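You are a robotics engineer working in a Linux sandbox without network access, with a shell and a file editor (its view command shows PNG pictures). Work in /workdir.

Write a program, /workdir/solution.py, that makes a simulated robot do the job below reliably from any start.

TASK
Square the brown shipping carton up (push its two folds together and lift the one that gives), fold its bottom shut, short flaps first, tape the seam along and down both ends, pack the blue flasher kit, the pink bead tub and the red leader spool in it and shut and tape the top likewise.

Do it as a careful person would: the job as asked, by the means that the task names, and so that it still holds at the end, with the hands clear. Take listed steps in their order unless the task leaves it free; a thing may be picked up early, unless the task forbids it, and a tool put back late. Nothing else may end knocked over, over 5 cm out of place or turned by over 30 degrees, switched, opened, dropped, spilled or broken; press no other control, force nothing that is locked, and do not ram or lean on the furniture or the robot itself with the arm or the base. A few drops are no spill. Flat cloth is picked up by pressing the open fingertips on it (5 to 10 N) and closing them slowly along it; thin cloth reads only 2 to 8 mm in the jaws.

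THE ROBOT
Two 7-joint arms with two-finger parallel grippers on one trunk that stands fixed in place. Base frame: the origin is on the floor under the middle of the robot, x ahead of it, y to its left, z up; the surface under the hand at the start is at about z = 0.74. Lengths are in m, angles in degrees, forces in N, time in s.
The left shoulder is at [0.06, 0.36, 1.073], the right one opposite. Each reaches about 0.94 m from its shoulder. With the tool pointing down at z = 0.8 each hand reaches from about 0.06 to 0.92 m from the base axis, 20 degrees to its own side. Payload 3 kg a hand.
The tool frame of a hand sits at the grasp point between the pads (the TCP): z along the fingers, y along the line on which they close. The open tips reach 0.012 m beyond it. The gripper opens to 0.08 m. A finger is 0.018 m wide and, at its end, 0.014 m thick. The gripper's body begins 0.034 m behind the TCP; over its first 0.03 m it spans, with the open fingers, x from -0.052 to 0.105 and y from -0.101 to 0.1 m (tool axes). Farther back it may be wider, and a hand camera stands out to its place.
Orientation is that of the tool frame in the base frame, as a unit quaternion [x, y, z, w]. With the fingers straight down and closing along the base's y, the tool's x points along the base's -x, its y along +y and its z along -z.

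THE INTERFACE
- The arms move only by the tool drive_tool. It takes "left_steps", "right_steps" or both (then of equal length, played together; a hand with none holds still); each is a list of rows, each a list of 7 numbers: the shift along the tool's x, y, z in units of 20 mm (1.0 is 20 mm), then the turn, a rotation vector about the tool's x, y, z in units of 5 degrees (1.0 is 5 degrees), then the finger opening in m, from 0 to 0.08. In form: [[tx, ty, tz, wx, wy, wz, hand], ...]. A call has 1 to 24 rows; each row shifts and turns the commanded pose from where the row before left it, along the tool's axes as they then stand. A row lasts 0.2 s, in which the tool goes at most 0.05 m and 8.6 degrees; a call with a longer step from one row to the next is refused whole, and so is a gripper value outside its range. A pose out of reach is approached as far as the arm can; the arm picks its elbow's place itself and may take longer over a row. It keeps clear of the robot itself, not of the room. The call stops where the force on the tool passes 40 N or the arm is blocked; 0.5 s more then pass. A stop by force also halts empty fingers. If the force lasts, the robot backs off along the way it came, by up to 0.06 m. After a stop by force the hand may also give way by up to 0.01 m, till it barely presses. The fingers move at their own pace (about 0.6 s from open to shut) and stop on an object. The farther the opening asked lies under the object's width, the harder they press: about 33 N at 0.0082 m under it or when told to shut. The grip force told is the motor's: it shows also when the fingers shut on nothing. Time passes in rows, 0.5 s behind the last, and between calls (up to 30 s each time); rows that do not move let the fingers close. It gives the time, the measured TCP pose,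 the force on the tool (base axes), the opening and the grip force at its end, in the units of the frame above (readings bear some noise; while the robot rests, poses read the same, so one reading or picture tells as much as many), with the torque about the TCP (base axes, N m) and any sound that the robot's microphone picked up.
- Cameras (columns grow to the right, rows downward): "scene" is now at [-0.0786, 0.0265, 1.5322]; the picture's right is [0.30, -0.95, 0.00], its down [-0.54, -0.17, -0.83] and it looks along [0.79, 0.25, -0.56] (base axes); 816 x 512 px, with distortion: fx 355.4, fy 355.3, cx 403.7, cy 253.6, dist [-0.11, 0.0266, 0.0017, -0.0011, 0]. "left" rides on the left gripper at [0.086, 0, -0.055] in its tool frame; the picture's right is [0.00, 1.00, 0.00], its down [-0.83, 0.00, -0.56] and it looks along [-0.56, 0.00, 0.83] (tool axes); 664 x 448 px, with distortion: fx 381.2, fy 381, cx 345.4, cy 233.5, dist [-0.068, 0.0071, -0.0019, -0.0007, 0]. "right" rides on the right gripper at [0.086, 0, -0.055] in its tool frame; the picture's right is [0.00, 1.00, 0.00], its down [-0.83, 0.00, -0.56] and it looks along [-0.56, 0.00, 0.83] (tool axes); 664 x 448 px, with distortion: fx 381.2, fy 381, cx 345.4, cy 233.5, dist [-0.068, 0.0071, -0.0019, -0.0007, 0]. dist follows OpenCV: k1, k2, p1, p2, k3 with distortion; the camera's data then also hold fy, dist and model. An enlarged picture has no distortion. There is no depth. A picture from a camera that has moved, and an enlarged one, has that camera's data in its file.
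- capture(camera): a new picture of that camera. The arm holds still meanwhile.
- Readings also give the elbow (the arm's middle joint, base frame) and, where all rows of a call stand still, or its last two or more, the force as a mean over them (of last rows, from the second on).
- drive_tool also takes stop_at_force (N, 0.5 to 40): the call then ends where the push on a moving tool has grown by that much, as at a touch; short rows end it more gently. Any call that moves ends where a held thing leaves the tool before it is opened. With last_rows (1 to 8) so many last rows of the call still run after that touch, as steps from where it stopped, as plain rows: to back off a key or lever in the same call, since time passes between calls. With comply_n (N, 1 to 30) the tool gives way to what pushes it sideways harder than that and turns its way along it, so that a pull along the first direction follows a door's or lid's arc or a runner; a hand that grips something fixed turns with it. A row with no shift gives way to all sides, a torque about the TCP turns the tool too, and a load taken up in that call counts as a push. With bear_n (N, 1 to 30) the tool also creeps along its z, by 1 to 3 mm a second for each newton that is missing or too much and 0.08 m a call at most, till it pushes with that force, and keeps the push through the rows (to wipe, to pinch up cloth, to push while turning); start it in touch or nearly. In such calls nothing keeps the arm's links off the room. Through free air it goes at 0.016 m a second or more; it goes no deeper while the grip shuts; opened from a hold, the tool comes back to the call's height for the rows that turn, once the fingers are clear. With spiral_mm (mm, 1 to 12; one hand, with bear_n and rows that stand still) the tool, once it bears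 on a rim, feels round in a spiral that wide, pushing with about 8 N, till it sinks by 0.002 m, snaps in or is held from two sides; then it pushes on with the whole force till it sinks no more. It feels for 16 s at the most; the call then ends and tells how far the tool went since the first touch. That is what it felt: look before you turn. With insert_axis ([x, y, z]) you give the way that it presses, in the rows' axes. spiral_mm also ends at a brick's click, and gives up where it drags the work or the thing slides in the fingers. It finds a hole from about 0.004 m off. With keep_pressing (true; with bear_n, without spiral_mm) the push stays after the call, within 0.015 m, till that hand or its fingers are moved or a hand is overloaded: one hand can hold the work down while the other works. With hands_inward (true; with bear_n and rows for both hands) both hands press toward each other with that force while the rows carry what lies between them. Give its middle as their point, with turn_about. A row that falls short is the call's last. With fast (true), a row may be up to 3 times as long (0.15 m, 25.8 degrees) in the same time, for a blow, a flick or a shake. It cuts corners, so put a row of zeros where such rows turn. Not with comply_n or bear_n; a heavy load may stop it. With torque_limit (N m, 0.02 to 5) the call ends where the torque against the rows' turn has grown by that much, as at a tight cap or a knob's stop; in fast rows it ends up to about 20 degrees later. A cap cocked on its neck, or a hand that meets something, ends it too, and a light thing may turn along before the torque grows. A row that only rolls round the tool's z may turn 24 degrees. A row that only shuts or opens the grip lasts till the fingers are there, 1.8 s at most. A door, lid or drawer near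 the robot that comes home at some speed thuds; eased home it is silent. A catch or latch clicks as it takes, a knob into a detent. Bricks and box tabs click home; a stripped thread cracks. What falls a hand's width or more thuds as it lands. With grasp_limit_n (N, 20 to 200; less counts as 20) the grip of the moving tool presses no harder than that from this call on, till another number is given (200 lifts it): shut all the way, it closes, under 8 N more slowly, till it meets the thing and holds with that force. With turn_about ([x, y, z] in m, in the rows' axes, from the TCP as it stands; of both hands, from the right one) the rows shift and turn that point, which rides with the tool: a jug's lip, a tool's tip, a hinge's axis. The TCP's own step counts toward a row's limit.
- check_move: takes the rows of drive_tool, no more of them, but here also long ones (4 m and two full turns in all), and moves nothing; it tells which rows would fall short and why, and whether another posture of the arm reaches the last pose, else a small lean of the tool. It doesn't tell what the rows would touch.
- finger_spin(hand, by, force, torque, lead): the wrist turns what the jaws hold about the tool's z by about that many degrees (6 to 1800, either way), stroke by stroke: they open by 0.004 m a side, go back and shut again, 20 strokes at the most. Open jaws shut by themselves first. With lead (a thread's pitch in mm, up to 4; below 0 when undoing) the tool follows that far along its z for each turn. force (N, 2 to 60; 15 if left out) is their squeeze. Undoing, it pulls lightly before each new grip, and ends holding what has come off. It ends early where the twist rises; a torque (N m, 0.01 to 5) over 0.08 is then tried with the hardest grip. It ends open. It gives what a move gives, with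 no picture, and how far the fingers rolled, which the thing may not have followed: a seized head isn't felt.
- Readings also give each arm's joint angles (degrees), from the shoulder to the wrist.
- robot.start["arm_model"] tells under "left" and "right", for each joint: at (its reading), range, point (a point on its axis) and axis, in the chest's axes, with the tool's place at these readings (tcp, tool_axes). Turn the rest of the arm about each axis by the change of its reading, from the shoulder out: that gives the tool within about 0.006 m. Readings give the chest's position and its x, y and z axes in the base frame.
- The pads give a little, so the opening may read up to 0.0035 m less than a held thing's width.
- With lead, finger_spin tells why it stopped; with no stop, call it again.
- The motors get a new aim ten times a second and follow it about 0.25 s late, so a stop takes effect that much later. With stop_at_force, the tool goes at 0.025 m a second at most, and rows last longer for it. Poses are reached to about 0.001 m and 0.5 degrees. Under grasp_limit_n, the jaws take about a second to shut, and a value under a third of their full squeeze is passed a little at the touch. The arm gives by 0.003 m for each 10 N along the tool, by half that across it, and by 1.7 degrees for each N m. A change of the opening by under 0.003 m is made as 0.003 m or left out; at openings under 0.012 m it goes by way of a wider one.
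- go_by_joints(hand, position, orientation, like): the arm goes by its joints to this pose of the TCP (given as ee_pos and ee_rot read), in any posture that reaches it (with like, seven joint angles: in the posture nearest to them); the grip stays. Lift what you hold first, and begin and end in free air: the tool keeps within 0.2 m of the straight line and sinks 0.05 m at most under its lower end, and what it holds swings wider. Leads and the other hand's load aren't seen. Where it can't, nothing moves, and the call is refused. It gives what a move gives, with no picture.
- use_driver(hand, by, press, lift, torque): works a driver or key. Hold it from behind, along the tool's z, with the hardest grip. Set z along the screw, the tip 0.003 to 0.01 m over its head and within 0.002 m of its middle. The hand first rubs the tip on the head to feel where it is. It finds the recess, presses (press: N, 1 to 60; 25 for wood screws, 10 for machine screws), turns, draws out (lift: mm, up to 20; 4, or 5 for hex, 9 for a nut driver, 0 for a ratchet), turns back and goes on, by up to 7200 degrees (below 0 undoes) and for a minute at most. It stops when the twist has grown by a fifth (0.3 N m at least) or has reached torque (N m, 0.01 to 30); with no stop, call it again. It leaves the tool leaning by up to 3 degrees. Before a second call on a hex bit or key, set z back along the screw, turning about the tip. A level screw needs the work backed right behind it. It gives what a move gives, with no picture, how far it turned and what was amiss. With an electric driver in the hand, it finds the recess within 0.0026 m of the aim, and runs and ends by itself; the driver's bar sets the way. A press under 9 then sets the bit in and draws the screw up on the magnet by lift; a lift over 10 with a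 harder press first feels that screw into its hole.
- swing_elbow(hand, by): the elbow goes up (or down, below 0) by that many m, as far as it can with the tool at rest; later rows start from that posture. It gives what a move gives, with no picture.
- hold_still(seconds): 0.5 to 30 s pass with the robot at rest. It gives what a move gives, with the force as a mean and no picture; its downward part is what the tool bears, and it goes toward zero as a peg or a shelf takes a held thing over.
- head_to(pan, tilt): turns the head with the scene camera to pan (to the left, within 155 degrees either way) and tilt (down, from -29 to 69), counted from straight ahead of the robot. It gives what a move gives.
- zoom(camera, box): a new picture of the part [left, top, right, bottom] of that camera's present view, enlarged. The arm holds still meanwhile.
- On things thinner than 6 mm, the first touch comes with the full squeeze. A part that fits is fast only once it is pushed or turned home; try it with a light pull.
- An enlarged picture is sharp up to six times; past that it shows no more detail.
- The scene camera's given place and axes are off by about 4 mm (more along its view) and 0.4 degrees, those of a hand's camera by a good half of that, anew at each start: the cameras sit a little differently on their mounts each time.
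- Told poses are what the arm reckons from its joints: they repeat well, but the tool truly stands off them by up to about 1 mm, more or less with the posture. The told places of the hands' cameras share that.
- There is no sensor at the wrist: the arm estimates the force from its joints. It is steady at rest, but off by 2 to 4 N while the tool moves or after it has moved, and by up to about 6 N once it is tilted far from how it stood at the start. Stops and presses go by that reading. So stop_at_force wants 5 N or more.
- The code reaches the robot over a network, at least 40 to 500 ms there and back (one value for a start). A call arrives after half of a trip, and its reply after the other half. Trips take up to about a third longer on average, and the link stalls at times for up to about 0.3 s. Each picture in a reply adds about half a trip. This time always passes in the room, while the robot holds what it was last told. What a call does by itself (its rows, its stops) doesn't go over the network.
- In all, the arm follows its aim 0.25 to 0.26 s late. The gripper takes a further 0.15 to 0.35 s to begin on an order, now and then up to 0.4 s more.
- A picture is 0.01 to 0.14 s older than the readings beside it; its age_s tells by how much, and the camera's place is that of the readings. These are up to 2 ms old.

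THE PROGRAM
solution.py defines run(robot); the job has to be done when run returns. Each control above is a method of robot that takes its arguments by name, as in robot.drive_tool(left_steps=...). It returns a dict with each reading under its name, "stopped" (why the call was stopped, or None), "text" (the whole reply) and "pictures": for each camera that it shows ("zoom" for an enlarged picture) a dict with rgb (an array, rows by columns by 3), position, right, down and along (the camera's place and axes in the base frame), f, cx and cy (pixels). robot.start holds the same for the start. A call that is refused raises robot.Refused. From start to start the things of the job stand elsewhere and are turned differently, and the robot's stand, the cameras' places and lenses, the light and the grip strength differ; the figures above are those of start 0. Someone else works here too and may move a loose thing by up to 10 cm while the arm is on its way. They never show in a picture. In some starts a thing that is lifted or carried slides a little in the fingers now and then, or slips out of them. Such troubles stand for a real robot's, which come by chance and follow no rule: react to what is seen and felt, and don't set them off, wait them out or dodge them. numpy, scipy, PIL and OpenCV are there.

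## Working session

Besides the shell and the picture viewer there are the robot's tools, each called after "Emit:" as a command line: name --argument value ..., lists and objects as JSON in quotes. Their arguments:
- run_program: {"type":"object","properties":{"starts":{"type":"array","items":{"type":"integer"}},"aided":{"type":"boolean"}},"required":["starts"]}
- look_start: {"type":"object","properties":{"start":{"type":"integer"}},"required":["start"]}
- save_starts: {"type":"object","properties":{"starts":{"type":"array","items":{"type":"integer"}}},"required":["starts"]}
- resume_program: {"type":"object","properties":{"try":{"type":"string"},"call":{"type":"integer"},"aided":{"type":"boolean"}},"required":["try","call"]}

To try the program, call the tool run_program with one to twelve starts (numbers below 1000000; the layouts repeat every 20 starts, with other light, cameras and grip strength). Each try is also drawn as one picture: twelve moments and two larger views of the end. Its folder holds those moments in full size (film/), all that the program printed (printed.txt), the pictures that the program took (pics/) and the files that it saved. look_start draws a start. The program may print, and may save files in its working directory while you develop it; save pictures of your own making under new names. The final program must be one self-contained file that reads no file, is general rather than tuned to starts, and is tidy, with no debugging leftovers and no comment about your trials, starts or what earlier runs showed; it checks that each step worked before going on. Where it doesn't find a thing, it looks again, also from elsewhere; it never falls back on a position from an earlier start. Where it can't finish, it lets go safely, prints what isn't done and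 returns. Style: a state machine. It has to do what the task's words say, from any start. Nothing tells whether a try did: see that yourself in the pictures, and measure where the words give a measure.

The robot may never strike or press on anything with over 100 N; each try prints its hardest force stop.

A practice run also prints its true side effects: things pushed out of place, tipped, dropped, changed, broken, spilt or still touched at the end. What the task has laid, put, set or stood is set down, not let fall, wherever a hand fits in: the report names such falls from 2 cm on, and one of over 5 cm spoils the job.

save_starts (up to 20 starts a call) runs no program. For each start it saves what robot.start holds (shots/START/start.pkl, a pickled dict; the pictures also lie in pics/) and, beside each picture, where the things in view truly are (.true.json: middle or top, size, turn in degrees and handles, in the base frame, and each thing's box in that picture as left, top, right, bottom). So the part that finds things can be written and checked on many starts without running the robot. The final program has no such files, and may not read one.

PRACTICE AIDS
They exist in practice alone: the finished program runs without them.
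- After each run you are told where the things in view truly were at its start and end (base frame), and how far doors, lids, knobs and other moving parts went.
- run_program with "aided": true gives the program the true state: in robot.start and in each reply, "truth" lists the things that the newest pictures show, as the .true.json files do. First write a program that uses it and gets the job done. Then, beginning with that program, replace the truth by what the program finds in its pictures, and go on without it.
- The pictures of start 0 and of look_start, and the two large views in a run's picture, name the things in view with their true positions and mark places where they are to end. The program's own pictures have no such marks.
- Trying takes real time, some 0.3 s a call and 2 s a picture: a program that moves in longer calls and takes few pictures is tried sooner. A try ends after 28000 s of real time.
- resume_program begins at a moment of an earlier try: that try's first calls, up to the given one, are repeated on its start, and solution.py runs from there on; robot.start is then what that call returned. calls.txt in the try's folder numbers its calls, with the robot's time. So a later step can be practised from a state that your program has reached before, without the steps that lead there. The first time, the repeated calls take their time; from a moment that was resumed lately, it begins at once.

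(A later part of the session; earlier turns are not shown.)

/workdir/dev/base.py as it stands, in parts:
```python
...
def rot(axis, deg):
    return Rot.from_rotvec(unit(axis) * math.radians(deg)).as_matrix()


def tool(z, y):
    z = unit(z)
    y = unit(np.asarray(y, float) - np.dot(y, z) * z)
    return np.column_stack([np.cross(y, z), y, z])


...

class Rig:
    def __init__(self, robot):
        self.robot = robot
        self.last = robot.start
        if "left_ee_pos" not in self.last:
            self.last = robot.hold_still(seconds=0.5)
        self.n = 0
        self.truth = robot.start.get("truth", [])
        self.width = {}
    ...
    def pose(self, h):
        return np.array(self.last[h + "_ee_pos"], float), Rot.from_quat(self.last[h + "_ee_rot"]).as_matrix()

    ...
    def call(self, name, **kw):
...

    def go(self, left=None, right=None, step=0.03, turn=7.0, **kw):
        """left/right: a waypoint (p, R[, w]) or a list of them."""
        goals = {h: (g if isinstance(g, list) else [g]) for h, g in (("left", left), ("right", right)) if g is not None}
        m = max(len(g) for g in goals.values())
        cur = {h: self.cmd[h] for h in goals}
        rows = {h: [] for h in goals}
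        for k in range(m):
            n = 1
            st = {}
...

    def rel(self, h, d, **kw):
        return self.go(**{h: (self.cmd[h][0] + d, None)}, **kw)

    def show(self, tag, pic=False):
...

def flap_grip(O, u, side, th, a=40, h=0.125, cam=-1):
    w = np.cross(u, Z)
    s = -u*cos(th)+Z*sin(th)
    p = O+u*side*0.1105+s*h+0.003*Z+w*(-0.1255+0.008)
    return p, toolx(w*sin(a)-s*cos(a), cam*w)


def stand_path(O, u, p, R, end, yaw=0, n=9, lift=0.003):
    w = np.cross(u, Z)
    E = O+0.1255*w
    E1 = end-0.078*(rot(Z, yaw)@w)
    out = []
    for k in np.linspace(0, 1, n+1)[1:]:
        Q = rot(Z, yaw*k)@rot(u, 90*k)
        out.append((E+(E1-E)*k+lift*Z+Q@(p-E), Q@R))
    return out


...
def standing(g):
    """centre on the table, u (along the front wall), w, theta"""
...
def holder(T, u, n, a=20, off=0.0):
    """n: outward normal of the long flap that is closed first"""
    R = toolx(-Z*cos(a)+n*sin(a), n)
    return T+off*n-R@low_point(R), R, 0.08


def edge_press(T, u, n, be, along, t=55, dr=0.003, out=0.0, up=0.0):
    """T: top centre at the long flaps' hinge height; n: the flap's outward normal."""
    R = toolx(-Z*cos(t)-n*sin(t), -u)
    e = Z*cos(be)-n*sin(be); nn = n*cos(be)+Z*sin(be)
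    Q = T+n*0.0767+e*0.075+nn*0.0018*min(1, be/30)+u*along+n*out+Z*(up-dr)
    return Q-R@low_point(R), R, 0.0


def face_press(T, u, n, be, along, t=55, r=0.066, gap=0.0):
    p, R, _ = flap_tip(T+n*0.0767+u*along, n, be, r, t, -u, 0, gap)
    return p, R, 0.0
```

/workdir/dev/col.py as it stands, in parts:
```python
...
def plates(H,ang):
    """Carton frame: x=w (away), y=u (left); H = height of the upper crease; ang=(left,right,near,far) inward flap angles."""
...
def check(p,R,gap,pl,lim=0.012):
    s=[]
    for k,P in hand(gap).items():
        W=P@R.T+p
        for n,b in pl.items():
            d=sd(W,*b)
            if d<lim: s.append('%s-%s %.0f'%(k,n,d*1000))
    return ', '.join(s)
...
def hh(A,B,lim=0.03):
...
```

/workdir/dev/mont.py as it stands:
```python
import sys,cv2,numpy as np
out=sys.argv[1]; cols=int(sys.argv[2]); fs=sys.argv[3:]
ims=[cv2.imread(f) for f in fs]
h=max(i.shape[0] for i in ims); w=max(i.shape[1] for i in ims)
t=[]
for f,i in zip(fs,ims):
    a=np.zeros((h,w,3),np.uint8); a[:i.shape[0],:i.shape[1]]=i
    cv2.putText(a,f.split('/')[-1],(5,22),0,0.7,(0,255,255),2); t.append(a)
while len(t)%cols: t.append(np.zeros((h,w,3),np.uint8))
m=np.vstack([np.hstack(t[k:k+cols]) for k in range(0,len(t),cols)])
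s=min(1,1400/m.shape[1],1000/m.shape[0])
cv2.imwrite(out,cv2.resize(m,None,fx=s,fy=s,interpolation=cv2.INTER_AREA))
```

```bash
cd /workdir; cat runs/034_start0/solution.py | sed -n '/^def run/,$p'; echo ------; cat runs/036_start0/solution.py | sed -n '/^def run/,$p'; echo -----; cat runs/039_start0/printed.txt; cat shots/0/pics/000_scene.true.json | head -c 6000
```

```text
def run(robot):
    g = Rig(robot)
    g.show('free',True)
    O,u,w=frame(g); th=83
    h=0.135
    C=O+h*Z-u*h*cos(th)/sin(th)-0.035*w
    both=lambda C,a,half: dict(left=squeeze(C,u,1,a,half),right=squeeze(C,u,-1,a,half))
    g.rel('right',0.15*Z-0.03*u)
    g.go(**both(C+0.12*Z,10,0.15)); g.go(**both(C,10,0.125)); g.show('pre')
    g.go(**both(C,10,0.1115),step=0.003); g.show('sq',True)
    E=O+0.1255*w; E1=np.array([0.5,-0.08,TABLE])-0.078*w
    def at(k):
        return both(E+(E1-E)*k+0.003*Z*min(1,k*10)+rot(u,90*k)@(C-E),10-88*k,0.1115)
    for k0 in (0,0.25,0.5,0.75):
        ps=[at(k0+k) for k in np.linspace(0,0.25,11)[1:]]
        g.go(left=[p['left'] for p in ps],right=[p['right'] for p in ps]); g.show(f'k{k0}',True)
    print(g.last['left_joint angles'],g.last['right_joint angles'])
    C1=E1+0.003*Z+rot(u,90)@(C-E)
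    g.go(**both(C1-0.003*Z,-78,0.1115),step=0.002)
    g.go(**both(C1-0.003*Z,-78,0.135),step=0.005); g.show('open',True)
    g.go(**both(C1+0.1*Z,-40,0.2))
    g.go(left=([0.45,0.30,1.1],tool(-Z,Y)),right=([0.45,-0.35,1.1],tool(-Z,Y))); g.show('end',True)
    for t in g.truth:
        if 'flap' in t['name'] or 'wall' in t['name']: print(t['name'][22:],t['centre'],t['size'],t['pivot'],t['axis'])
------
def run(robot):
    g = Rig(robot)
    g.show('free',True)
    C,u,w,th=standing(g); print(C,u,th)
    H=C+0.1735*Z
    def both(al,lift=0):
        r=np.interp(al,[60,90,115],[0.06,0.042,0.034]); t=np.interp(al,[60,90,115],[45,55,45])
        return dict(left=flap_tip(H+0.1117*u-0.006*w,u,al,r,t,-w,0,lift),right=flap_tip(H-0.1117*u+0.006*w,-u,al,r,t,-w,0,lift))
    def arc(a0,a1,lift=0):
        ps=[both(a,lift=lift) for a in np.linspace(a0,a1,int(abs(a1-a0)/5)+2)[1:]]
        return g.go(left=[p['left'] for p in ps],right=[p['right'] for p in ps])
    b=both(0,0.03); g.go(**{h:(p+0.08*Z,R,0) for h,(p,R,_) in b.items()}); g.go(**both(0,0.01)); g.show('pre')
    a0=0
    for a in (20,40,60,80,100,120):
        r=arc(a0,a); g.show(f'at {a}',True)
        if r['stopped']: break
        a0=a
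        if a in (60,100,120):
            a0=max(0,a-85); arc(a,a0,0.003); g.show('rel',True)
-----
[1] free: FL [0.6 1.5 0.9] FR [ 0.6  0.1 -0.2] | C[0.428, -0.096, 0.866] y-84 t90 bbf=0 bw=90 fbf=1 ftf=1 lbf=61 ltf=0 lw=90 rbf=59 rtf=-0 rw=90
[8] yawed: FL [0.7 1.5 0.6] FR [-0.7 -0.6 -0.2] | C[0.444, -0.008, 0.867] y-140 t90 bbf=-0 btf=0 bw=92 fbf=1 ftf=1 lbf=61 ltf=0 lw=88 rbf=59 rtf=-0 rw=88
[11] yawed: FL [1.3 1.4 0. ] FR [-1.  -1.5 -1.4] | C[0.444, -0.009, 0.866] y-140 t90 bbf=-0 btf=0 bw=93 fbf=1 ftf=1 lbf=61 ltf=0 lw=87 rbf=59 rtf=-0 rw=87
[ 0.491  -0.0695  0.74  ] [0.766  0.6428 0.    ] 87.4
  stopped: None ['left hand out of reach, approached as far as the arm can: row 18 (row 18: joint 7 at its end (1 is at the shoulder); short by 0.005 m and 2.0 degrees)']
  stopped: None ['left hand out of reach, approached as far as the arm can: row 3 (row 3: joint 7 at its end (1 is at the shoulder); short by 0.006 m and 1.0 degrees)']
[15] held: FL [0.9 1.6 0.6] FR [-0.9  0.9  0.1] | C[0.444, -0.009, 0.866] y-140 t90 bbf=-0 bw=93 fbf=1 ftf=1 lbf=61 ltf=0 lw=87 rbf=59 rtf=-0 rw=87
[18] edge: FL [ 1.3  0.8 -0.2] FR [ 0.2 -2.4  5.5] | C[0.444, -0.009, 0.866] y-140 t90 bbf=-0 bw=93 fbf=1 ftf=1 lbf=61 ltf=0 lw=87 rbf=59 rtf=-0 rw=87
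[20] b10: FL [ 1.3  0.8 -0.3] FR [ 1.4 -2.3 -0.1] | C[0.444, -0.009, 0.866] y-140 t90 bbf=-0 bw=93 fbf=1 ftf=1 lbf=61 ltf=0 lw=87 rbf=59 rtf=-0 rw=87
[22] b20: FL [ 1.4  0.7 -0.3] FR [ 1.9 -1.6 -2.2] | C[0.444, -0.009, 0.866] y-140 t90 bbf=-0 bw=93 fbf=1 ftf=1 lbf=61 ltf=0 lw=87 rbf=59 rtf=-0 rw=87
[24] b30: FL [ 1.3  0.7 -0.3] FR [ 1.  -1.1 -0.2] | C[0.444, -0.009, 0.866] y-140 t90 bbf=-0 bw=93 fbf=1 ftf=1 lbf=61 ltf=0 lw=87 rbf=59 rtf=-0 rw=87
[26] b40: FL [ 1.4  0.7 -0.3] FR [ 2.4 -1.7 -0.3] | C[0.444, -0.009, 0.866] y-140 t90 bbf=0 bw=93 fbf=1 ftf=1 lbf=61 ltf=0 lw=87 rbf=59 rtf=-0 rw=87
  stopped: None ['left hand out of reach, approached as far as the arm can: row 2 (row 2: joint 7 at its end (1 is at the shoulder); short by 0.003 m and 1.0 degrees)']
[29] holder up: FL [1.5 0.6 0.1] FR [ 2.5 -1.6 -0.3] | C[0.444, -0.009, 0.866] y-140 t90 bbf=0 bw=93 fbf=1 ftf=1 lbf=61 ltf=0 lw=87 rbf=59 rtf=-0 rw=87
  stopped: None ['left hand out of reach, approached as far as the arm can: row 1 (row 1: joint 7 at its end (1 is at the shoulder); short by 0.023 m and 3.0 degrees)']
[31] holder gone: FL [1.4 0.6 0. ] FR [ 2.5 -1.7 -0.3] | C[0.444, -0.009, 0.866] y-140 t90 bbf=0 bw=93 fbf=1 ftf=1 lbf=61 ltf=0 lw=87 rbf=59 rtf=-0 rw=87
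[33] b55: FL [-2.8  4.6 -1.8] FR [ 4.3 -7.1 19.1] | C[0.441, -0.004, 0.866] y-141 t90 bbf=3 bw=91 fbf=1 ftf=4 lbf=61 ltf=0 lw=89 rbf=59 rtf=-0 rw=89
  stopped: stopped in row 3 (right hand): the force on the tool passed its limit at 45 N (the readings are from after the stop); the commanded pose is now the measured one []
[35] b70: FL [ 0.2  0.8 -0.5] FR [-0.3 -1.3  4. ] | C[0.441, -0.005, 0.866] y-141 t90 bbf=2 bw=92 fbf=1 ftf=2 lbf=61 ltf=0 lw=88 rbf=59 rtf=-0 rw=88
  stopped: stopped in row 2 (right hand): the force on the tool passed its limit at 68 N (the readings are from after the stop) (hand on the other arm); the commanded pose is now the measured one []
[37] b90: FL [ 0.6  0.8 -0.1] FR [ 1.1 -1.   3.5] | C[0.44, -0.004, 0.867] y-141 t90 bbf=1 bw=92 fbf=1 ftf=1 lbf=61 ltf=0 lw=88 rbf=59 rtf=-0 rw=88
{"time_s": 0.0, "things": [{"name": "brown shipping carton", "centre": [0.587, -0.047, 0.742], "size": [0.22, 0.101, 0.004], "yaw": -85.0, "tilt": 0, "foot_top_z": [0.74, 0.743]}, {"name": "blue flasher kit", "centre": [0.748, 0.19, 0.755], "size": [0.12, 0.05, 0.03], "yaw": 27.0, "tilt": 0, "foot_top_z": [0.74, 0.77], "box": [422, 292, 447, 326]}, {"name": "brown shipping carton inside", "top": [0.543, -0.051, 0.818], "size": [0.208, 0.138], "yaw": -85.0}, {"name": "pink bead tub", "centre": [0.622, 0.13, 0.757], "size": [0.052, 0.052, 0.034], "yaw": -90.0, "tilt": 0, "foot_top_z": [0.74, 0.774], "box": [435, 330, 454, 351]}, {"name": "red leader spool", "centre": [0.499, 0.186, 0.756], "size": [0.056, 0.056, 0.032], "yaw": -101.0, "tilt": 0, "foot_top_z": [0.74, 0.772], "box": [403, 358, 424, 383]}, {"name": "brown shipping carton back wall", "centre": [0.6, -0.196, 0.751], "moves": "turns", "axis": [-1.0, -0.09, 0.0], "pivot": [0.61, -0.306, 0.749], "now": 178.0,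 "shut_open": [90.0, 0.0], "box": [518, 351, 610, 401]}, {"name": "brown shipping carton back bottom flap", "centre": [0.512, -0.204, 0.751], "handles": [[0.485, -0.242, 0.751]], "moves": "turns", "axis": [0.09, -1.0, 0.0], "pivot": [0.55, -0.201, 0.751], "now": 0.0, "shut_open": [90.0, 0.0], "box": [520, 381, 615, 429]}, {"name": "brown shipping carton back top flap", "centre": [0.689, -0.189, 0.751], "handles": [[0.718, -0.186, 0.751]], "moves": "turns", "axis": [-0.09, 1.0, 0.0], "pivot": [0.651, -0.192, 0.751], "now": 0.0, "shut_open": [90.0, 0.0], "box": [518, 332, 599, 368]}, {"name": "brown shipping carton front bottom flap", "centre": [0.499, -0.055, 0.742], "handles": [[0.466, -0.022, 0.742]], "moves": "turns", "axis": [-0.09, 1.0, 0.0], "pivot": [0.537, -0.051, 0.742], "now": 0.0, "shut_open": [90.0, 0.0], "box": [460, 385, 550, 419]}, {"name": "brown shipping carton left wall", "centre": [0.584, -0.012, 0.748], "moves": "turns", "axis": [-1.0, -0.09, 0.0], "pivot": [0.591, -0.087, 0.749], "now": 2.0, "shut_open": [90.0, 0.0], "box": [462, 346, 521, 384]}, {"name": "brown shipping carton left bottom flap", "centre": [0.5, -0.019, 0.748], "handles": [[0.472, -0.046, 0.749]], "moves": "turns", "axis": [0.09, -1.0, 0.03], "pivot": [0.538, -0.016, 0.748], "now": 0.0, "shut_open": [90.0, 0.0], "box": [461, 374, 521, 410]}, {"name": "brown shipping carton front top flap", "centre": [0.676, -0.039, 0.742], "handles": [[0.706, -0.037, 0.742]], "moves": "turns", "axis": [0.09, -1.0, 0.0], "pivot": [0.638, -0.043, 0.742], "now": 0.0, "shut_open": [90.0, 0.0], "box": [466, 336, 521, 355]}, {"name": "brown shipping carton left top flap", "centre": [0.669, -0.005, 0.748], "handles": [[0.699, -0.002, 0.748]], "moves": "turns", "axis": [-0.09, 1.0, -0.03], "pivot": [0.631, -0.008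, 0.748], "now": 0.0, "shut_open": [90.0, 0.0], "box": [466, 328, 518, 355]}, {"name": "red tape gun", "centre": [0.625, -0.404, 0.769], "size": [0.307, 0.125, 0.058], "yaw": 8.0, "tilt": 0, "foot_top_z": [0.74, 0.798], "handles": [[0.534, -0.434, 0.769]], "box": [608, 331, 683, 443]}, {"name": "carton leaflet", "centre": [0.955, -0.16, 0.873], "size": [0.42, 0.193, 0.265], "yaw": -99.0, "tilt": 0, "foot_top_z": [0.74, 1.005], "box": [480, 205, 619, 332]}]}
```

View /workdir/start0/pics/000_scene.png

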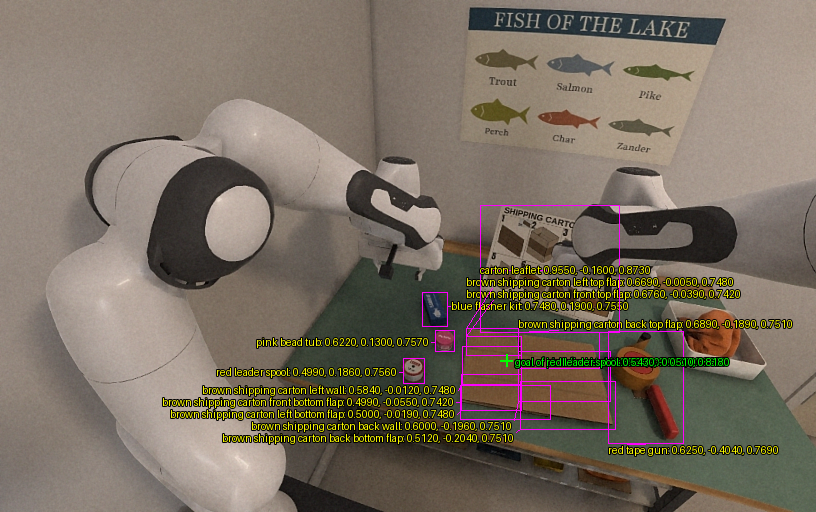

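View /workdir/runs/039_start0/film.png

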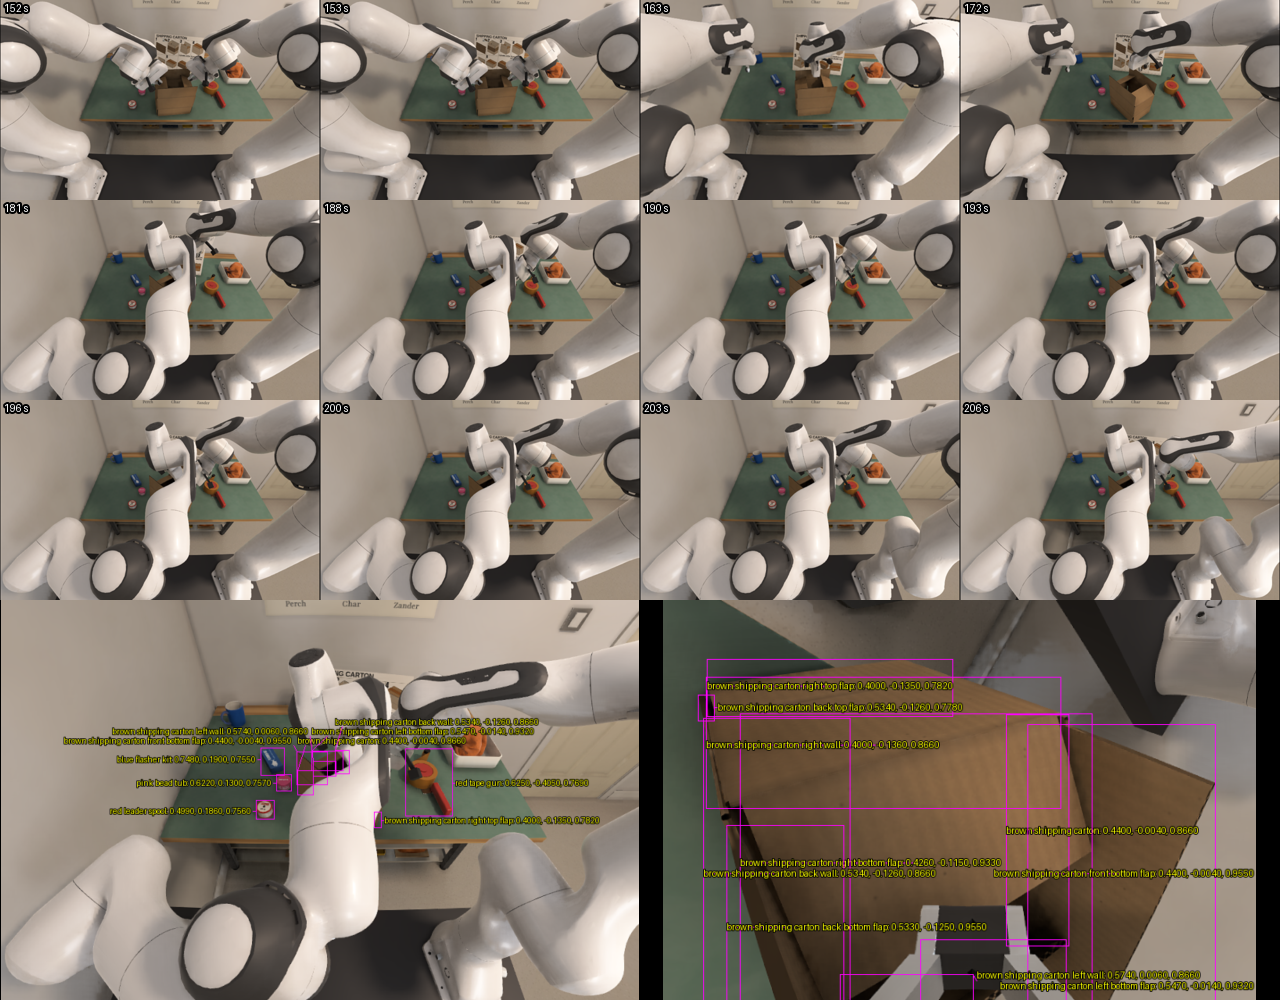

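```bash
cd /workdir; ls runs; ls runs/001*/ runs/002*/ runs/003*/ ; ls pics | head -30; ls dev
```

```text
002_start0
003_start0
004_start0
005_start0
006_start0
007_start0
008_start0
009_start0
009_start13
009_start3
009_start8
010_start0
011_start0
012_start0
013_start0
014_start0
015_start0
016_start0
017_start0
018_start0
019_start0
020_start0
021_start0
022_start0
023_start0
024_start0
025_start0
026_start0
027_start0
028_start0
029_start0
030_start0
031_start0
032_start0
033_start0
034_start0
035_start0
036_start0
037_start0
038_start0
039_start0
runs/002_start0/:
calls.txt
film
film.png
pics
printed.txt
solution.py

runs/003_start0/:
calls.txt
film
film.png
pics
printed.txt
solution.py
m.jpg
ov0.jpg
ov12.jpg
ov18.jpg
ov6.jpg
base.py
c1.py
col.py
e1.py
e2.py
e3.py
k2.py
k3.py
k4.py
kin.py
meas.py
mont.py
s1.py
sq.pyls: cannot access 'runs/001*/': No such file or directory
```

```bash
cd /workdir; ls runs/002_start0/pics runs/003_start0/pics runs/004_start0/pics; cat runs/002_start0/solution.py | tail -20
```

```text
runs/002_start0/pics:
000_left.json
000_left.png
000_right.json
000_right.png
000_scene.json
000_scene.png
003_scene.json
003_scene.png
004_zoom.json
004_zoom.png
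006_right.json
006_right.png
009_right.json
009_right.png
011_right.json
011_right.png
014_right.json
014_right.png
017_right.json
017_right.png
019_right.json
019_right.png

runs/003_start0/pics:
000_left.json
000_left.png
000_right.json
000_right.png
000_scene.json
000_scene.png
005_zoom.json
005_zoom.png
007_zoom.json
007_zoom.png
010_zoom.json
010_zoom.png
012_zoom.json
012_zoom.png
016_zoom.json
016_zoom.png

runs/004_start0/pics:
000_left.json
000_left.png
000_right.json
000_right.png
000_scene.json
000_scene.png
005_zoom.json
005_zoom.png
007_zoom.json
007_zoom.png
010_zoom.json
010_zoom.png
012_zoom.json
012_zoom.png
015_zoom.json
015_zoom.png
    r = g.call('head_to', pan=-8, tilt=42)
    print(r['text']); print(r.keys(), r['pictures'].keys())
    r = g.call('capture', camera='scene')
    print(r['text']); print(r.keys(), r['pictures'].keys())
    r = g.call('zoom', camera='scene', box=[320, 140, 520, 280])
    print(r['text']); print(r.keys(), {k:v for k,v in r['pictures']['zoom'].items() if k!='rgb'})
    F = tool(-Z, -Y)
    r = g.go(right=([0.62, -0.40, 0.95], D))
    g.call('capture', camera='right')
    r = g.go(right=([0.55, -0.41, 0.87], D))
    g.call('capture', camera='right')
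    r = g.go(right=([0.68, -0.41, 0.87], D))
    g.call('capture', camera='right')
    r = g.go(right=([0.62, -0.40, 0.90], rot(Z,80)@D))
    g.call('capture', camera='right')
    r = g.go(right=([0.62, -0.40, 0.90], rot(Z,-80)@D))
    g.call('capture', camera='right')
    r = g.go(right=([0.68, -0.16, 0.98], rot(Y,-35)@D))
    g.call('capture', camera='right')
    print(r['text'])
```

```bash
cd /workdir; python3 dev/mont.py pics/m.jpg 3 runs/003_start0/pics/005_zoom.png runs/003_start0/pics/007_zoom.png runs/003_start0/pics/010_zoom.png runs/003_start0/pics/012_zoom.png runs/003_start0/pics/016_zoom.png runs/002_start0/pics/019_right.png; python3 dev/mont.py pics/m2.jpg 3 runs/004_start0/pics/005_zoom.png runs/004_start0/pics/007_zoom.png runs/004_start0/pics/010_zoom.png runs/004_start0/pics/012_zoom.png runs/004_start0/pics/015_zoom.png runs/002_start0/pics/011_right.png
```

```text
(no output)
```

View /workdir/pics/m.jpg

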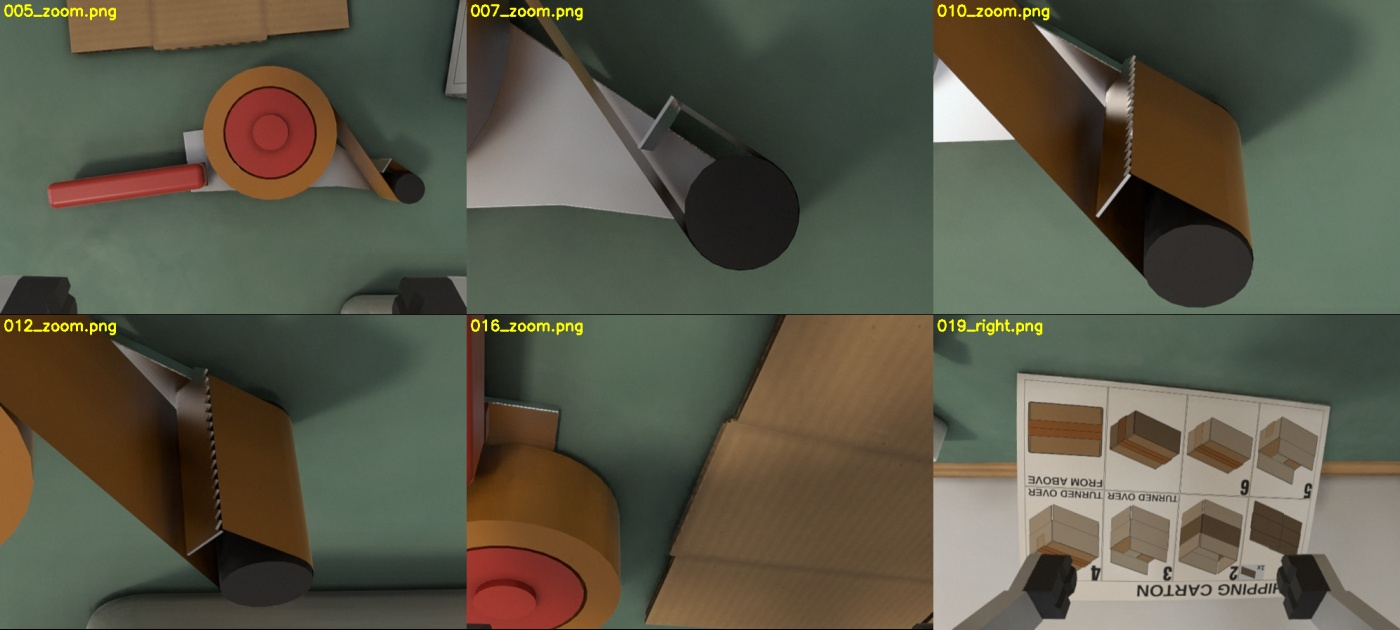

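View /workdir/pics/m2.jpg

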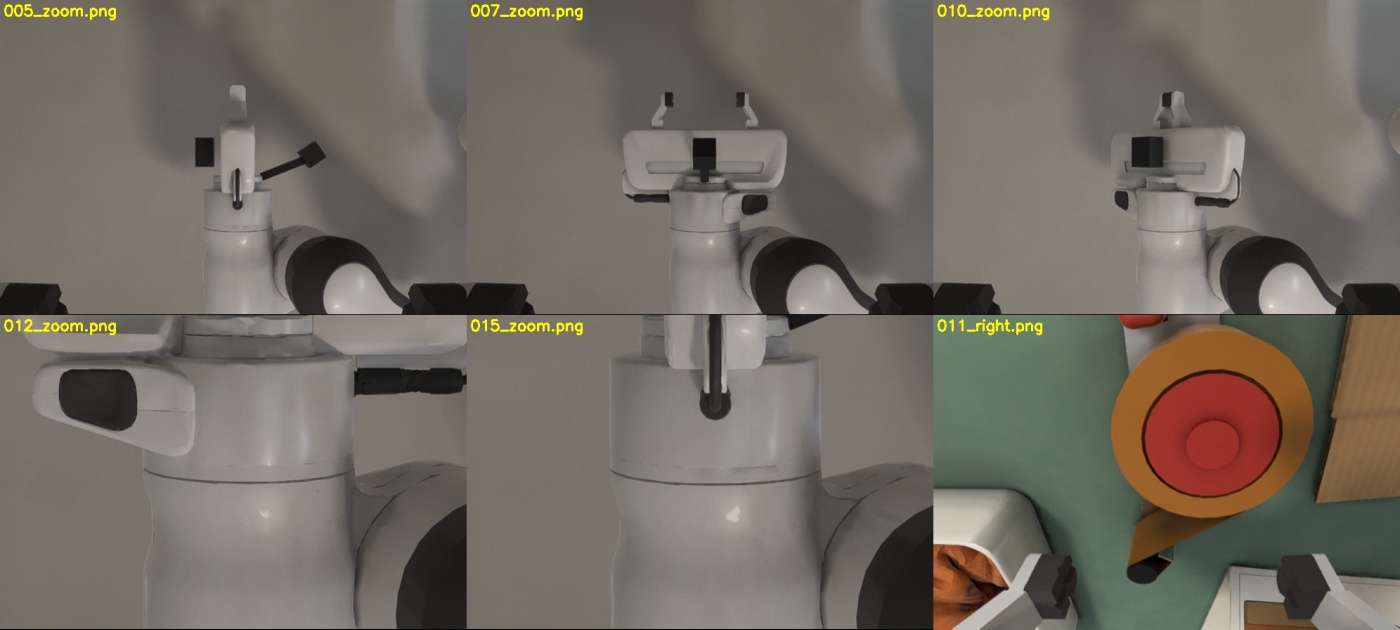

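```bash
cd /workdir; python3 - <<'EOF'
import re
s=open('dev/base.py').read()
# drop obsolete helpers
for name in ('clamp','clamp2','flap_grip','stand_path','brief','edge_press'):
    s=re.sub(r'\ndef %s\(.*?(?=\n\n\n|\Z)'%name,'',s,flags=re.S)
s=re.sub(r'\n{4,}','\n\n\n',s)
old=s[s.index('    def go(self'):s.index('    def rel(self')]
new='''    def go(self, left=None, right=None, step=0.03, turn=7.0, soft=False, **kw):
        """left/right: a waypoint (p, R[, w]) or a list of them."""
        goals = {h: (g if isinstance(g, list) else [g]) for h, g in (("left", left), ("right", right)) if g is not None}
        m = max(len(g) for g in goals.values())
        cur = {h: self.cmd[h] for h in goals}
        rows = {h: [] for h in goals}
        for k in range(m):
            n = 1
            st = {}
            for h, gl in goals.items():
                g = gl[min(k, len(gl) - 1)]
                p0, R0 = cur[h]
                p1 = p0 if g[0] is None else np.asarray(g[0], float)
                R1 = R0 if g[1] is None else g[1]
                w = self.width[h] if len(g) < 3 else g[2]
                a0, a1 = split(h, p0, R0), split(h, p1, R1)
                Rs = Rot.from_matrix([join(a0 + (a1 - a0) * s) for s in np.linspace(0, 1, 9)])
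                sweep = 8 * np.degrees((Rs[:-1].inv() * Rs[1:]).magnitude()).max()
                n = max(n, math.ceil(np.linalg.norm(p1 - p0) / step), math.ceil(sweep / turn))
                st[h] = (p0, a0, p1, a1, w)
                self.width[h] = w
                cur[h] = (p1, R1)
            for h, (p0, a0, p1, a1, w) in st.items():
                for i in range(n):
                    R, S = join(a0 + (a1 - a0) * i / n), join(a0 + (a1 - a0) * (i + 1) / n)
                    rows[h].append([*(R.T @ (p1 - p0) / n / 0.02), *(Rot.from_matrix(R.T @ S).as_rotvec(degrees=True) / 5), w])
        n = len(next(iter(rows.values())))
        for k in range(0, n, 24):
            r = self.call("drive_tool", **{h + "_steps": [[float(a) for a in q] for q in v[k:k + 24]] for h, v in rows.items()}, **kw)
            short = [l for l in r["text"].split("\\n") if "out of reach" in l]
            if r["stopped"] or short:
                print("  stopped:", r["stopped"], short)
                for h in goals:
                    self.cmd[h] = self.pose(h)
                if not soft and "stop_at_force" not in kw:
                    self.show("abort", True)
                    print(self.last["left_joint angles"], self.last["right_joint angles"])
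                    raise Abort
                break
        else:
            self.cmd.update(cur)
            for h, (p, R) in cur.items():
                q, S = self.pose(h)
                e, a = np.linalg.norm(p - q), np.degrees(Rot.from_matrix(R.T @ S).magnitude())
                if e > 0.012 or a > 3:
                    print("  off:", h, q - p, round(a, 1), self.last[h + "_joint angles"])
        return r

'''
s=s.replace(old,new)
s=s.replace('class Rig:','''DOWN = np.diag([-1.0, 1.0, -1.0])
SHOULDER = {"left": np.array([0.06, 0.36]), "right": np.array([0.06, -0.36])}


class Abort(Exception):
    pass


def az(v):
    return math.degrees(math.atan2(v[1], v[0]))


def split(h, p, R):
    """lean (x, y) and roll of a tool pose, the roll within the range of the wrist"""
    k = np.cross(-Z, R[:, 2])
    s = np.linalg.norm(k)
    lean = k * (math.degrees(math.atan2(s, -R[2, 2])) / s if s > 1e-9 else 0)
    roll = az(Rot.from_rotvec(-lean, degrees=True).as_matrix() @ R @ -X)
    mid = az((p - 0.2 * R[:, 2])[:2] - SHOULDER[h]) + 45
    return np.array([lean[0], lean[1], mid + (roll - mid + 180) % 360 - 180])


def join(a):
    return Rot.from_rotvec([a[0], a[1], 0], degrees=True).as_matrix() @ rot(Z, a[2]) @ DOWN


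class Rig:''')
s+='''

def run(robot):
    g = Rig(robot)
    try:
        job(g)
    except Abort:
        pass


'''
open('dev/base.py','w').write(s)
EOF
cat > dev/c2.py <<'EOF'
from col import *
u=Y;w=X;H=0.1735+0.003
T=Z*(H+0.001)
for a,off in ((20,0.003),):
  Hd=holder(Z*0.171,u,w,a,off)
  for be in (0,10,20,30,40,45,50):
    pl=plates(H,(92,92,0,be))
    P=face_press(T,u,w,be,-0.09,50,0.064)
    print(be,'|',check(*Hd,pl,0.015),'|',check(*P,pl,0.01),'|',hh(Hd,P))
EOF
cd dev; python3 c2.py
```

```text
0 | finger-fL -2, finger-fR -2, black-fN 4 | finger-fF 0 | 
10 | finger-fL -2, finger-fR -2, black-fN 4 | finger-fF 1 | cam/black 25
20 | finger-fL -2, finger-fR -2, black-fN 4 | finger-fF 1 | cam/black 17
30 | finger-fL -2, finger-fR -2, black-fN 4 | finger-fF 1 | body/finger 24, cam/black 16
40 | finger-fL -2, finger-fR -2, black-fN 4 | finger-fF -0 | body/finger 18, body/body 28, cam/black 16
45 | finger-fL -2, finger-fR -2, body-fF 9, black-fN 4 | finger-fF -0 | finger/finger 28, body/finger 13, body/body 24, cam/black 16
50 | finger-fL -2, finger-fR -2, finger-fF 13, body-fF 4, black-fN 4 | finger-fF -0 | finger/finger 25, body/finger 9, body/body 20, cam/black 16
```

```bash
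cd /workdir; cat > dev/e3.py <<'EOF'
def job(g):
    g.show('free',True)
    C,u,w,th=standing(g); print(C,u,th)
    T=C+0.1775*Z
    Hd=lambda z: holder(C+z*Z,u,w,20,0.003)
    g.go(right=(g.cmd['right'][0]+0.14*w+0.03*Z,None,0.0))
    g.go(left=[Hd(0.32),Hd(0.22)]); g.go(left=Hd(0.171),step=0.006); g.show('held',True)
    print(g.last['left_joint angles'])
    E=lambda be,gap=0,t=50: face_press(T,u,w,be,-0.09,t,0.064,gap)
    p,R,_=E(0,0.015)
    g.go(right=[(p+0.05*Z+0.03*w,R),E(0,0.01)])
    for be in (15,30,42):
        g.go(right=[E(b) for b in np.linspace(be-12,be,4)]); g.show(f'b{be}',True)
    print(g.last['right_joint angles'])
    p,R,_=Hd(0.171)
    g.go(left=(p+0.015*Z,R),step=0.004); g.show('holder up',True)
    g.go(left=[(p+0.04*Z-0.005*w,R),(p+0.15*Z-0.08*w,R)]); g.show('holder gone',True)
    for be in (58,74,90):
        g.go(right=[E(b,0,np.interp(b,[42,90],[50,25])) for b in np.linspace(be-12,be,4)]); g.show(f'b{be}',True)
    g.call('hold_still',seconds=10)
    g.go(right=[E(b,0.003,np.interp(b,[42,90],[50,25])) for b in np.linspace(90,35,8)]); g.show('released',True)
    g.go(right=(g.cmd['right'][0]+0.14*w+0.1*Z,tool(-Z,Y),0.0)); g.show('end',True)
EOF
cat dev/base.py dev/e3.py > solution.py
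```

```text
(no output)
```

Emit:
resume_program --try "039_start0" --call 96 --aided true

```text
start 0: the program ran to its end; ended at 181 s after 4 calls; force stops 0; side effects: none; picture: runs/040_start0/film.png
truly, at the start (base frame, m): brown shipping carton middle [0.587, -0.047, 0.742], turned -85.0 degrees; blue flasher kit middle [0.748, 0.19, 0.755], turned 27.0 degrees; brown shipping carton inside top [0.543, -0.051, 0.818], turned -85.0 degrees; pink bead tub middle [0.622, 0.13, 0.757], turned -90.0 degrees; red leader spool middle [0.499, 0.186, 0.756], turned -101.0 degrees; brown shipping carton back wall middle [0.6, -0.196, 0.751], turned to 178.0 degrees (shut 90.0, open 0.0); brown shipping carton back bottom flap middle [0.512, -0.204, 0.751], turned to 0.0 degrees (shut 90.0, open 0.0); brown shipping carton back top flap middle [0.689, -0.189, 0.751], turned to 0.0 degrees (shut 90.0, open 0.0); brown shipping carton front bottom flap middle [0.499, -0.055, 0.742], turned to 0.0 degrees (shut 90.0, open 0.0); brown shipping carton left wall middle [0.584, -0.012, 0.748], turned to 2.0 degrees (shut 90.0, open 0.0); brown shipping carton left bottom flap middle [0.5, -0.019, 0.748], turned to 0.0 degrees (shut 90.0, open 0.0); brown shipping carton front top flap middle [0.676, -0.039, 0.742], turned to 0.0 degrees (shut 90.0, open 0.0); brown shipping carton left top flap middle [0.669, -0.005, 0.748], turned to 0.0 degrees (shut 90.0, open 0.0); red tape gun middle [0.625, -0.404, 0.769], turned 8.0 degrees; carton leaflet middle [0.955, -0.16, 0.873], turned -99.0 degrees
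truly, at the end (base frame, m): brown shipping carton middle [0.444, -0.009, 0.866], turned -140.0 degrees; blue flasher kit middle [0.748, 0.19, 0.755], turned 27.0 degrees; pink bead tub middle [0.622, 0.13, 0.757], turned -90.0 degrees; red leader spool middle [0.499, 0.186, 0.756], turned -101.0 degrees; brown shipping carton front bottom flap middle [0.445, -0.009, 0.955], turned to 0.7 degrees (shut 90.0, open 0.0); brown shipping carton back bottom flap middle [0.538, -0.13, 0.955], turned to -0.1 degrees (shut 90.0, open 0.0); brown shipping carton left bottom flap middle [0.55, -0.018, 0.932], turned to 61.4 degrees (shut 90.0, open 0.0); brown shipping carton right bottom flap middle [0.432, -0.121, 0.933], turned to 59.3 degrees (shut 90.0, open 0.0); brown shipping carton back wall middle [0.538, -0.13, 0.866], turned to 92.6 degrees (shut 90.0, open 0.0); brown shipping carton left wall middle [0.577, 0.003, 0.866], turned to 87.4 degrees (shut 90.0, open 0.0); brown shipping carton right wall middle [0.406, -0.141, 0.866], turned to 87.4 degrees (shut 90.0, open 0.0); brown shipping carton front top flap middle [0.445, -0.009, 0.778], turned to 0.9 degrees (shut 90.0, open 0.0); brown shipping carton left top flap middle [0.577, 0.003, 0.782], turned to 0.0 degrees (shut 90.0, open 0.0); brown shipping carton back top flap middle [0.538, -0.13, 0.778], turned to 0.5 degrees (shut 90.0, open 0.0); brown shipping carton right top flap middle [0.406, -0.141, 0.782], turned to -0.0 degrees (shut 90.0, open 0.0); red tape gun middle [0.625, -0.405, 0.769], turned 7.0 degrees
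truly, parts that move: brown shipping carton back wall turns from 90 (shut) to 0 (open) degrees: 178 at the start, 90.4 to 178 on the way, 92.6 at the end; brown shipping carton back bottom flap turns from 90 (shut) to 0 (open) degrees: 0 at the start, -0.1 to 0.1 on the way, -0.1 at the end; brown shipping carton back top flap turns from 90 (shut) to 0 (open) degrees: 0 at the start, 0 to 0.5 on the way, 0.5 at the end; brown shipping carton front bottom flap turns from 90 (shut) to 0 (open) degrees: 0 at the start, 0 to 0.7 on the way, 0.7 at the end; brown shipping carton left wall turns from 90 (shut) to 0 (open) degrees: 2 at the start, 2 to 89.6 on the way, 87.4 at the end; brown shipping carton left bottom flap turns from 90 (shut) to 0 (open) degrees: 0 at the start, 0 to 61.4 on the way, 61.4 at the end; brown shipping carton front top flap turns from 90 (shut) to 0 (open) degrees: 0 at the start, 0 to 0.9 on the way, 0.9 at the end; brown shipping carton left top flap turns from 90 (shut) to 0 (open) degrees: 0 at the start, 0 to 0 on the way, 0 at the end
[1] free: FL [1.2 1.5 0.1] FR [-1.  -1.6 -1.3] | C[0.444, -0.009, 0.866] y-140 t90 bbf=-0 btf=0 bw=93 fbf=1 ftf=1 lbf=61 ltf=0 lw=87 rbf=59 rtf=-0 rw=87
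[ 0.491  -0.0695  0.74  ] [0.766  0.6428 0.    ] 87.4
  stopped: None ['left hand out of reach, approached as far as the arm can: row 18 (row 18: joint 7 at its end (1 is at the shoulder); short by 0.007 m and 3.0 degrees)']
[4] abort: FL [0.1 1.5 0.8] FR [-0.6  0.3 -0.4] | C[0.444, -0.009, 0.866] y-140 t90 bbf=-0 bw=93 fbf=1 ftf=1 lbf=61 ltf=0 lw=87 rbf=59 rtf=-0 rw=87
[-62.3, -78.3, 72.3, 117.2, 85.5, 88.5, 118.9] [24.5, 5.9, -12.5, 111.1, 1.4, 63.2, -28.7]
```

```bash
cd /workdir; python3 - <<'EOF'
s=open('dev/base.py').read()
s=s.replace('mid = az((p - 0.2 * R[:, 2])[:2] - SHOULDER[h]) + 45','mid = az((p - 0.2 * R[:, 2])[:2] - SHOULDER[h]) + 45 * SIDE[h]')
s=s.replace('SHOULDER = {','SIDE = {"left": -1, "right": 1}\nSHOULDER = {')
s=s.replace('''    def rel(self''','''    def swing(self, h, p, R, w=None):
        """by the joints, into the elbow-up posture"""
        a = az((np.asarray(p) - 0.2 * R[:, 2])[:2] - SHOULDER[h])
        like = [SIDE[h] * a, 10, 0, 110, 0, 60, SIDE[h] * (a - split(h, np.asarray(p), R)[2])]
        r = self.call("go_by_joints", hand=h, position=[float(v) for v in p], orientation=[float(v) for v in Rot.from_matrix(R).as_quat()], like=[float(v) for v in like])
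        self.cmd[h] = self.pose(h)
        print("  swing", h, r["stopped"], self.last[h + "_joint angles"], self.cmd[h][0] - p)
        self.go(**{h: (p, R, self.width[h] if w is None else w)})

    def rel(self''')
open('dev/base.py','w').write(s)
s=open('dev/e3.py').read()
s=s.replace("g.go(left=[Hd(0.32),Hd(0.22)]);","g.swing('left',*Hd(0.36)); g.go(left=Hd(0.22));")
open('dev/e3.py','w').write(s)
EOF
cat dev/base.py dev/e3.py > solution.py; python3 -c "
import pickle
S=pickle.load(open('shots/0/start.pkl','rb'))
for h in ('left','right'): print(S['arm_model'][h]['range'], S['arm_model'][h]['axis'])"
```

```text
[[-164.0, 164.0], [-99.0, 99.0], [-164.0, 164.0], [6.0, 174.0], [-164.0, 164.0], [-33.0, 179.0], [-209.0, 119.0]] [[0.0, 0.0, -1.0], [0.1177, 0.993, 0.0], [-0.038, 0.0045, -0.9993], [0.2083, 0.9781, -0.0035], [-0.7696, 0.1662, 0.6166], [0.211, 0.9775, -0.0001], [-0.0003, 0.0001, 1.0]]
[[-164.0, 164.0], [-99.0, 99.0], [-164.0, 164.0], [6.0, 174.0], [-164.0, 164.0], [-33.0, 179.0], [-209.0, 119.0]] [[0.0, 0.0, 1.0], [-0.2648, 0.9643, 0.0], [-0.0057, -0.0016, 1.0], [-0.3319, 0.9433, -0.0004], [0.7974, 0.2803, -0.5344], [-0.332, 0.9433, -0.0006], [0.0002, -0.0006, -1.0]]
```

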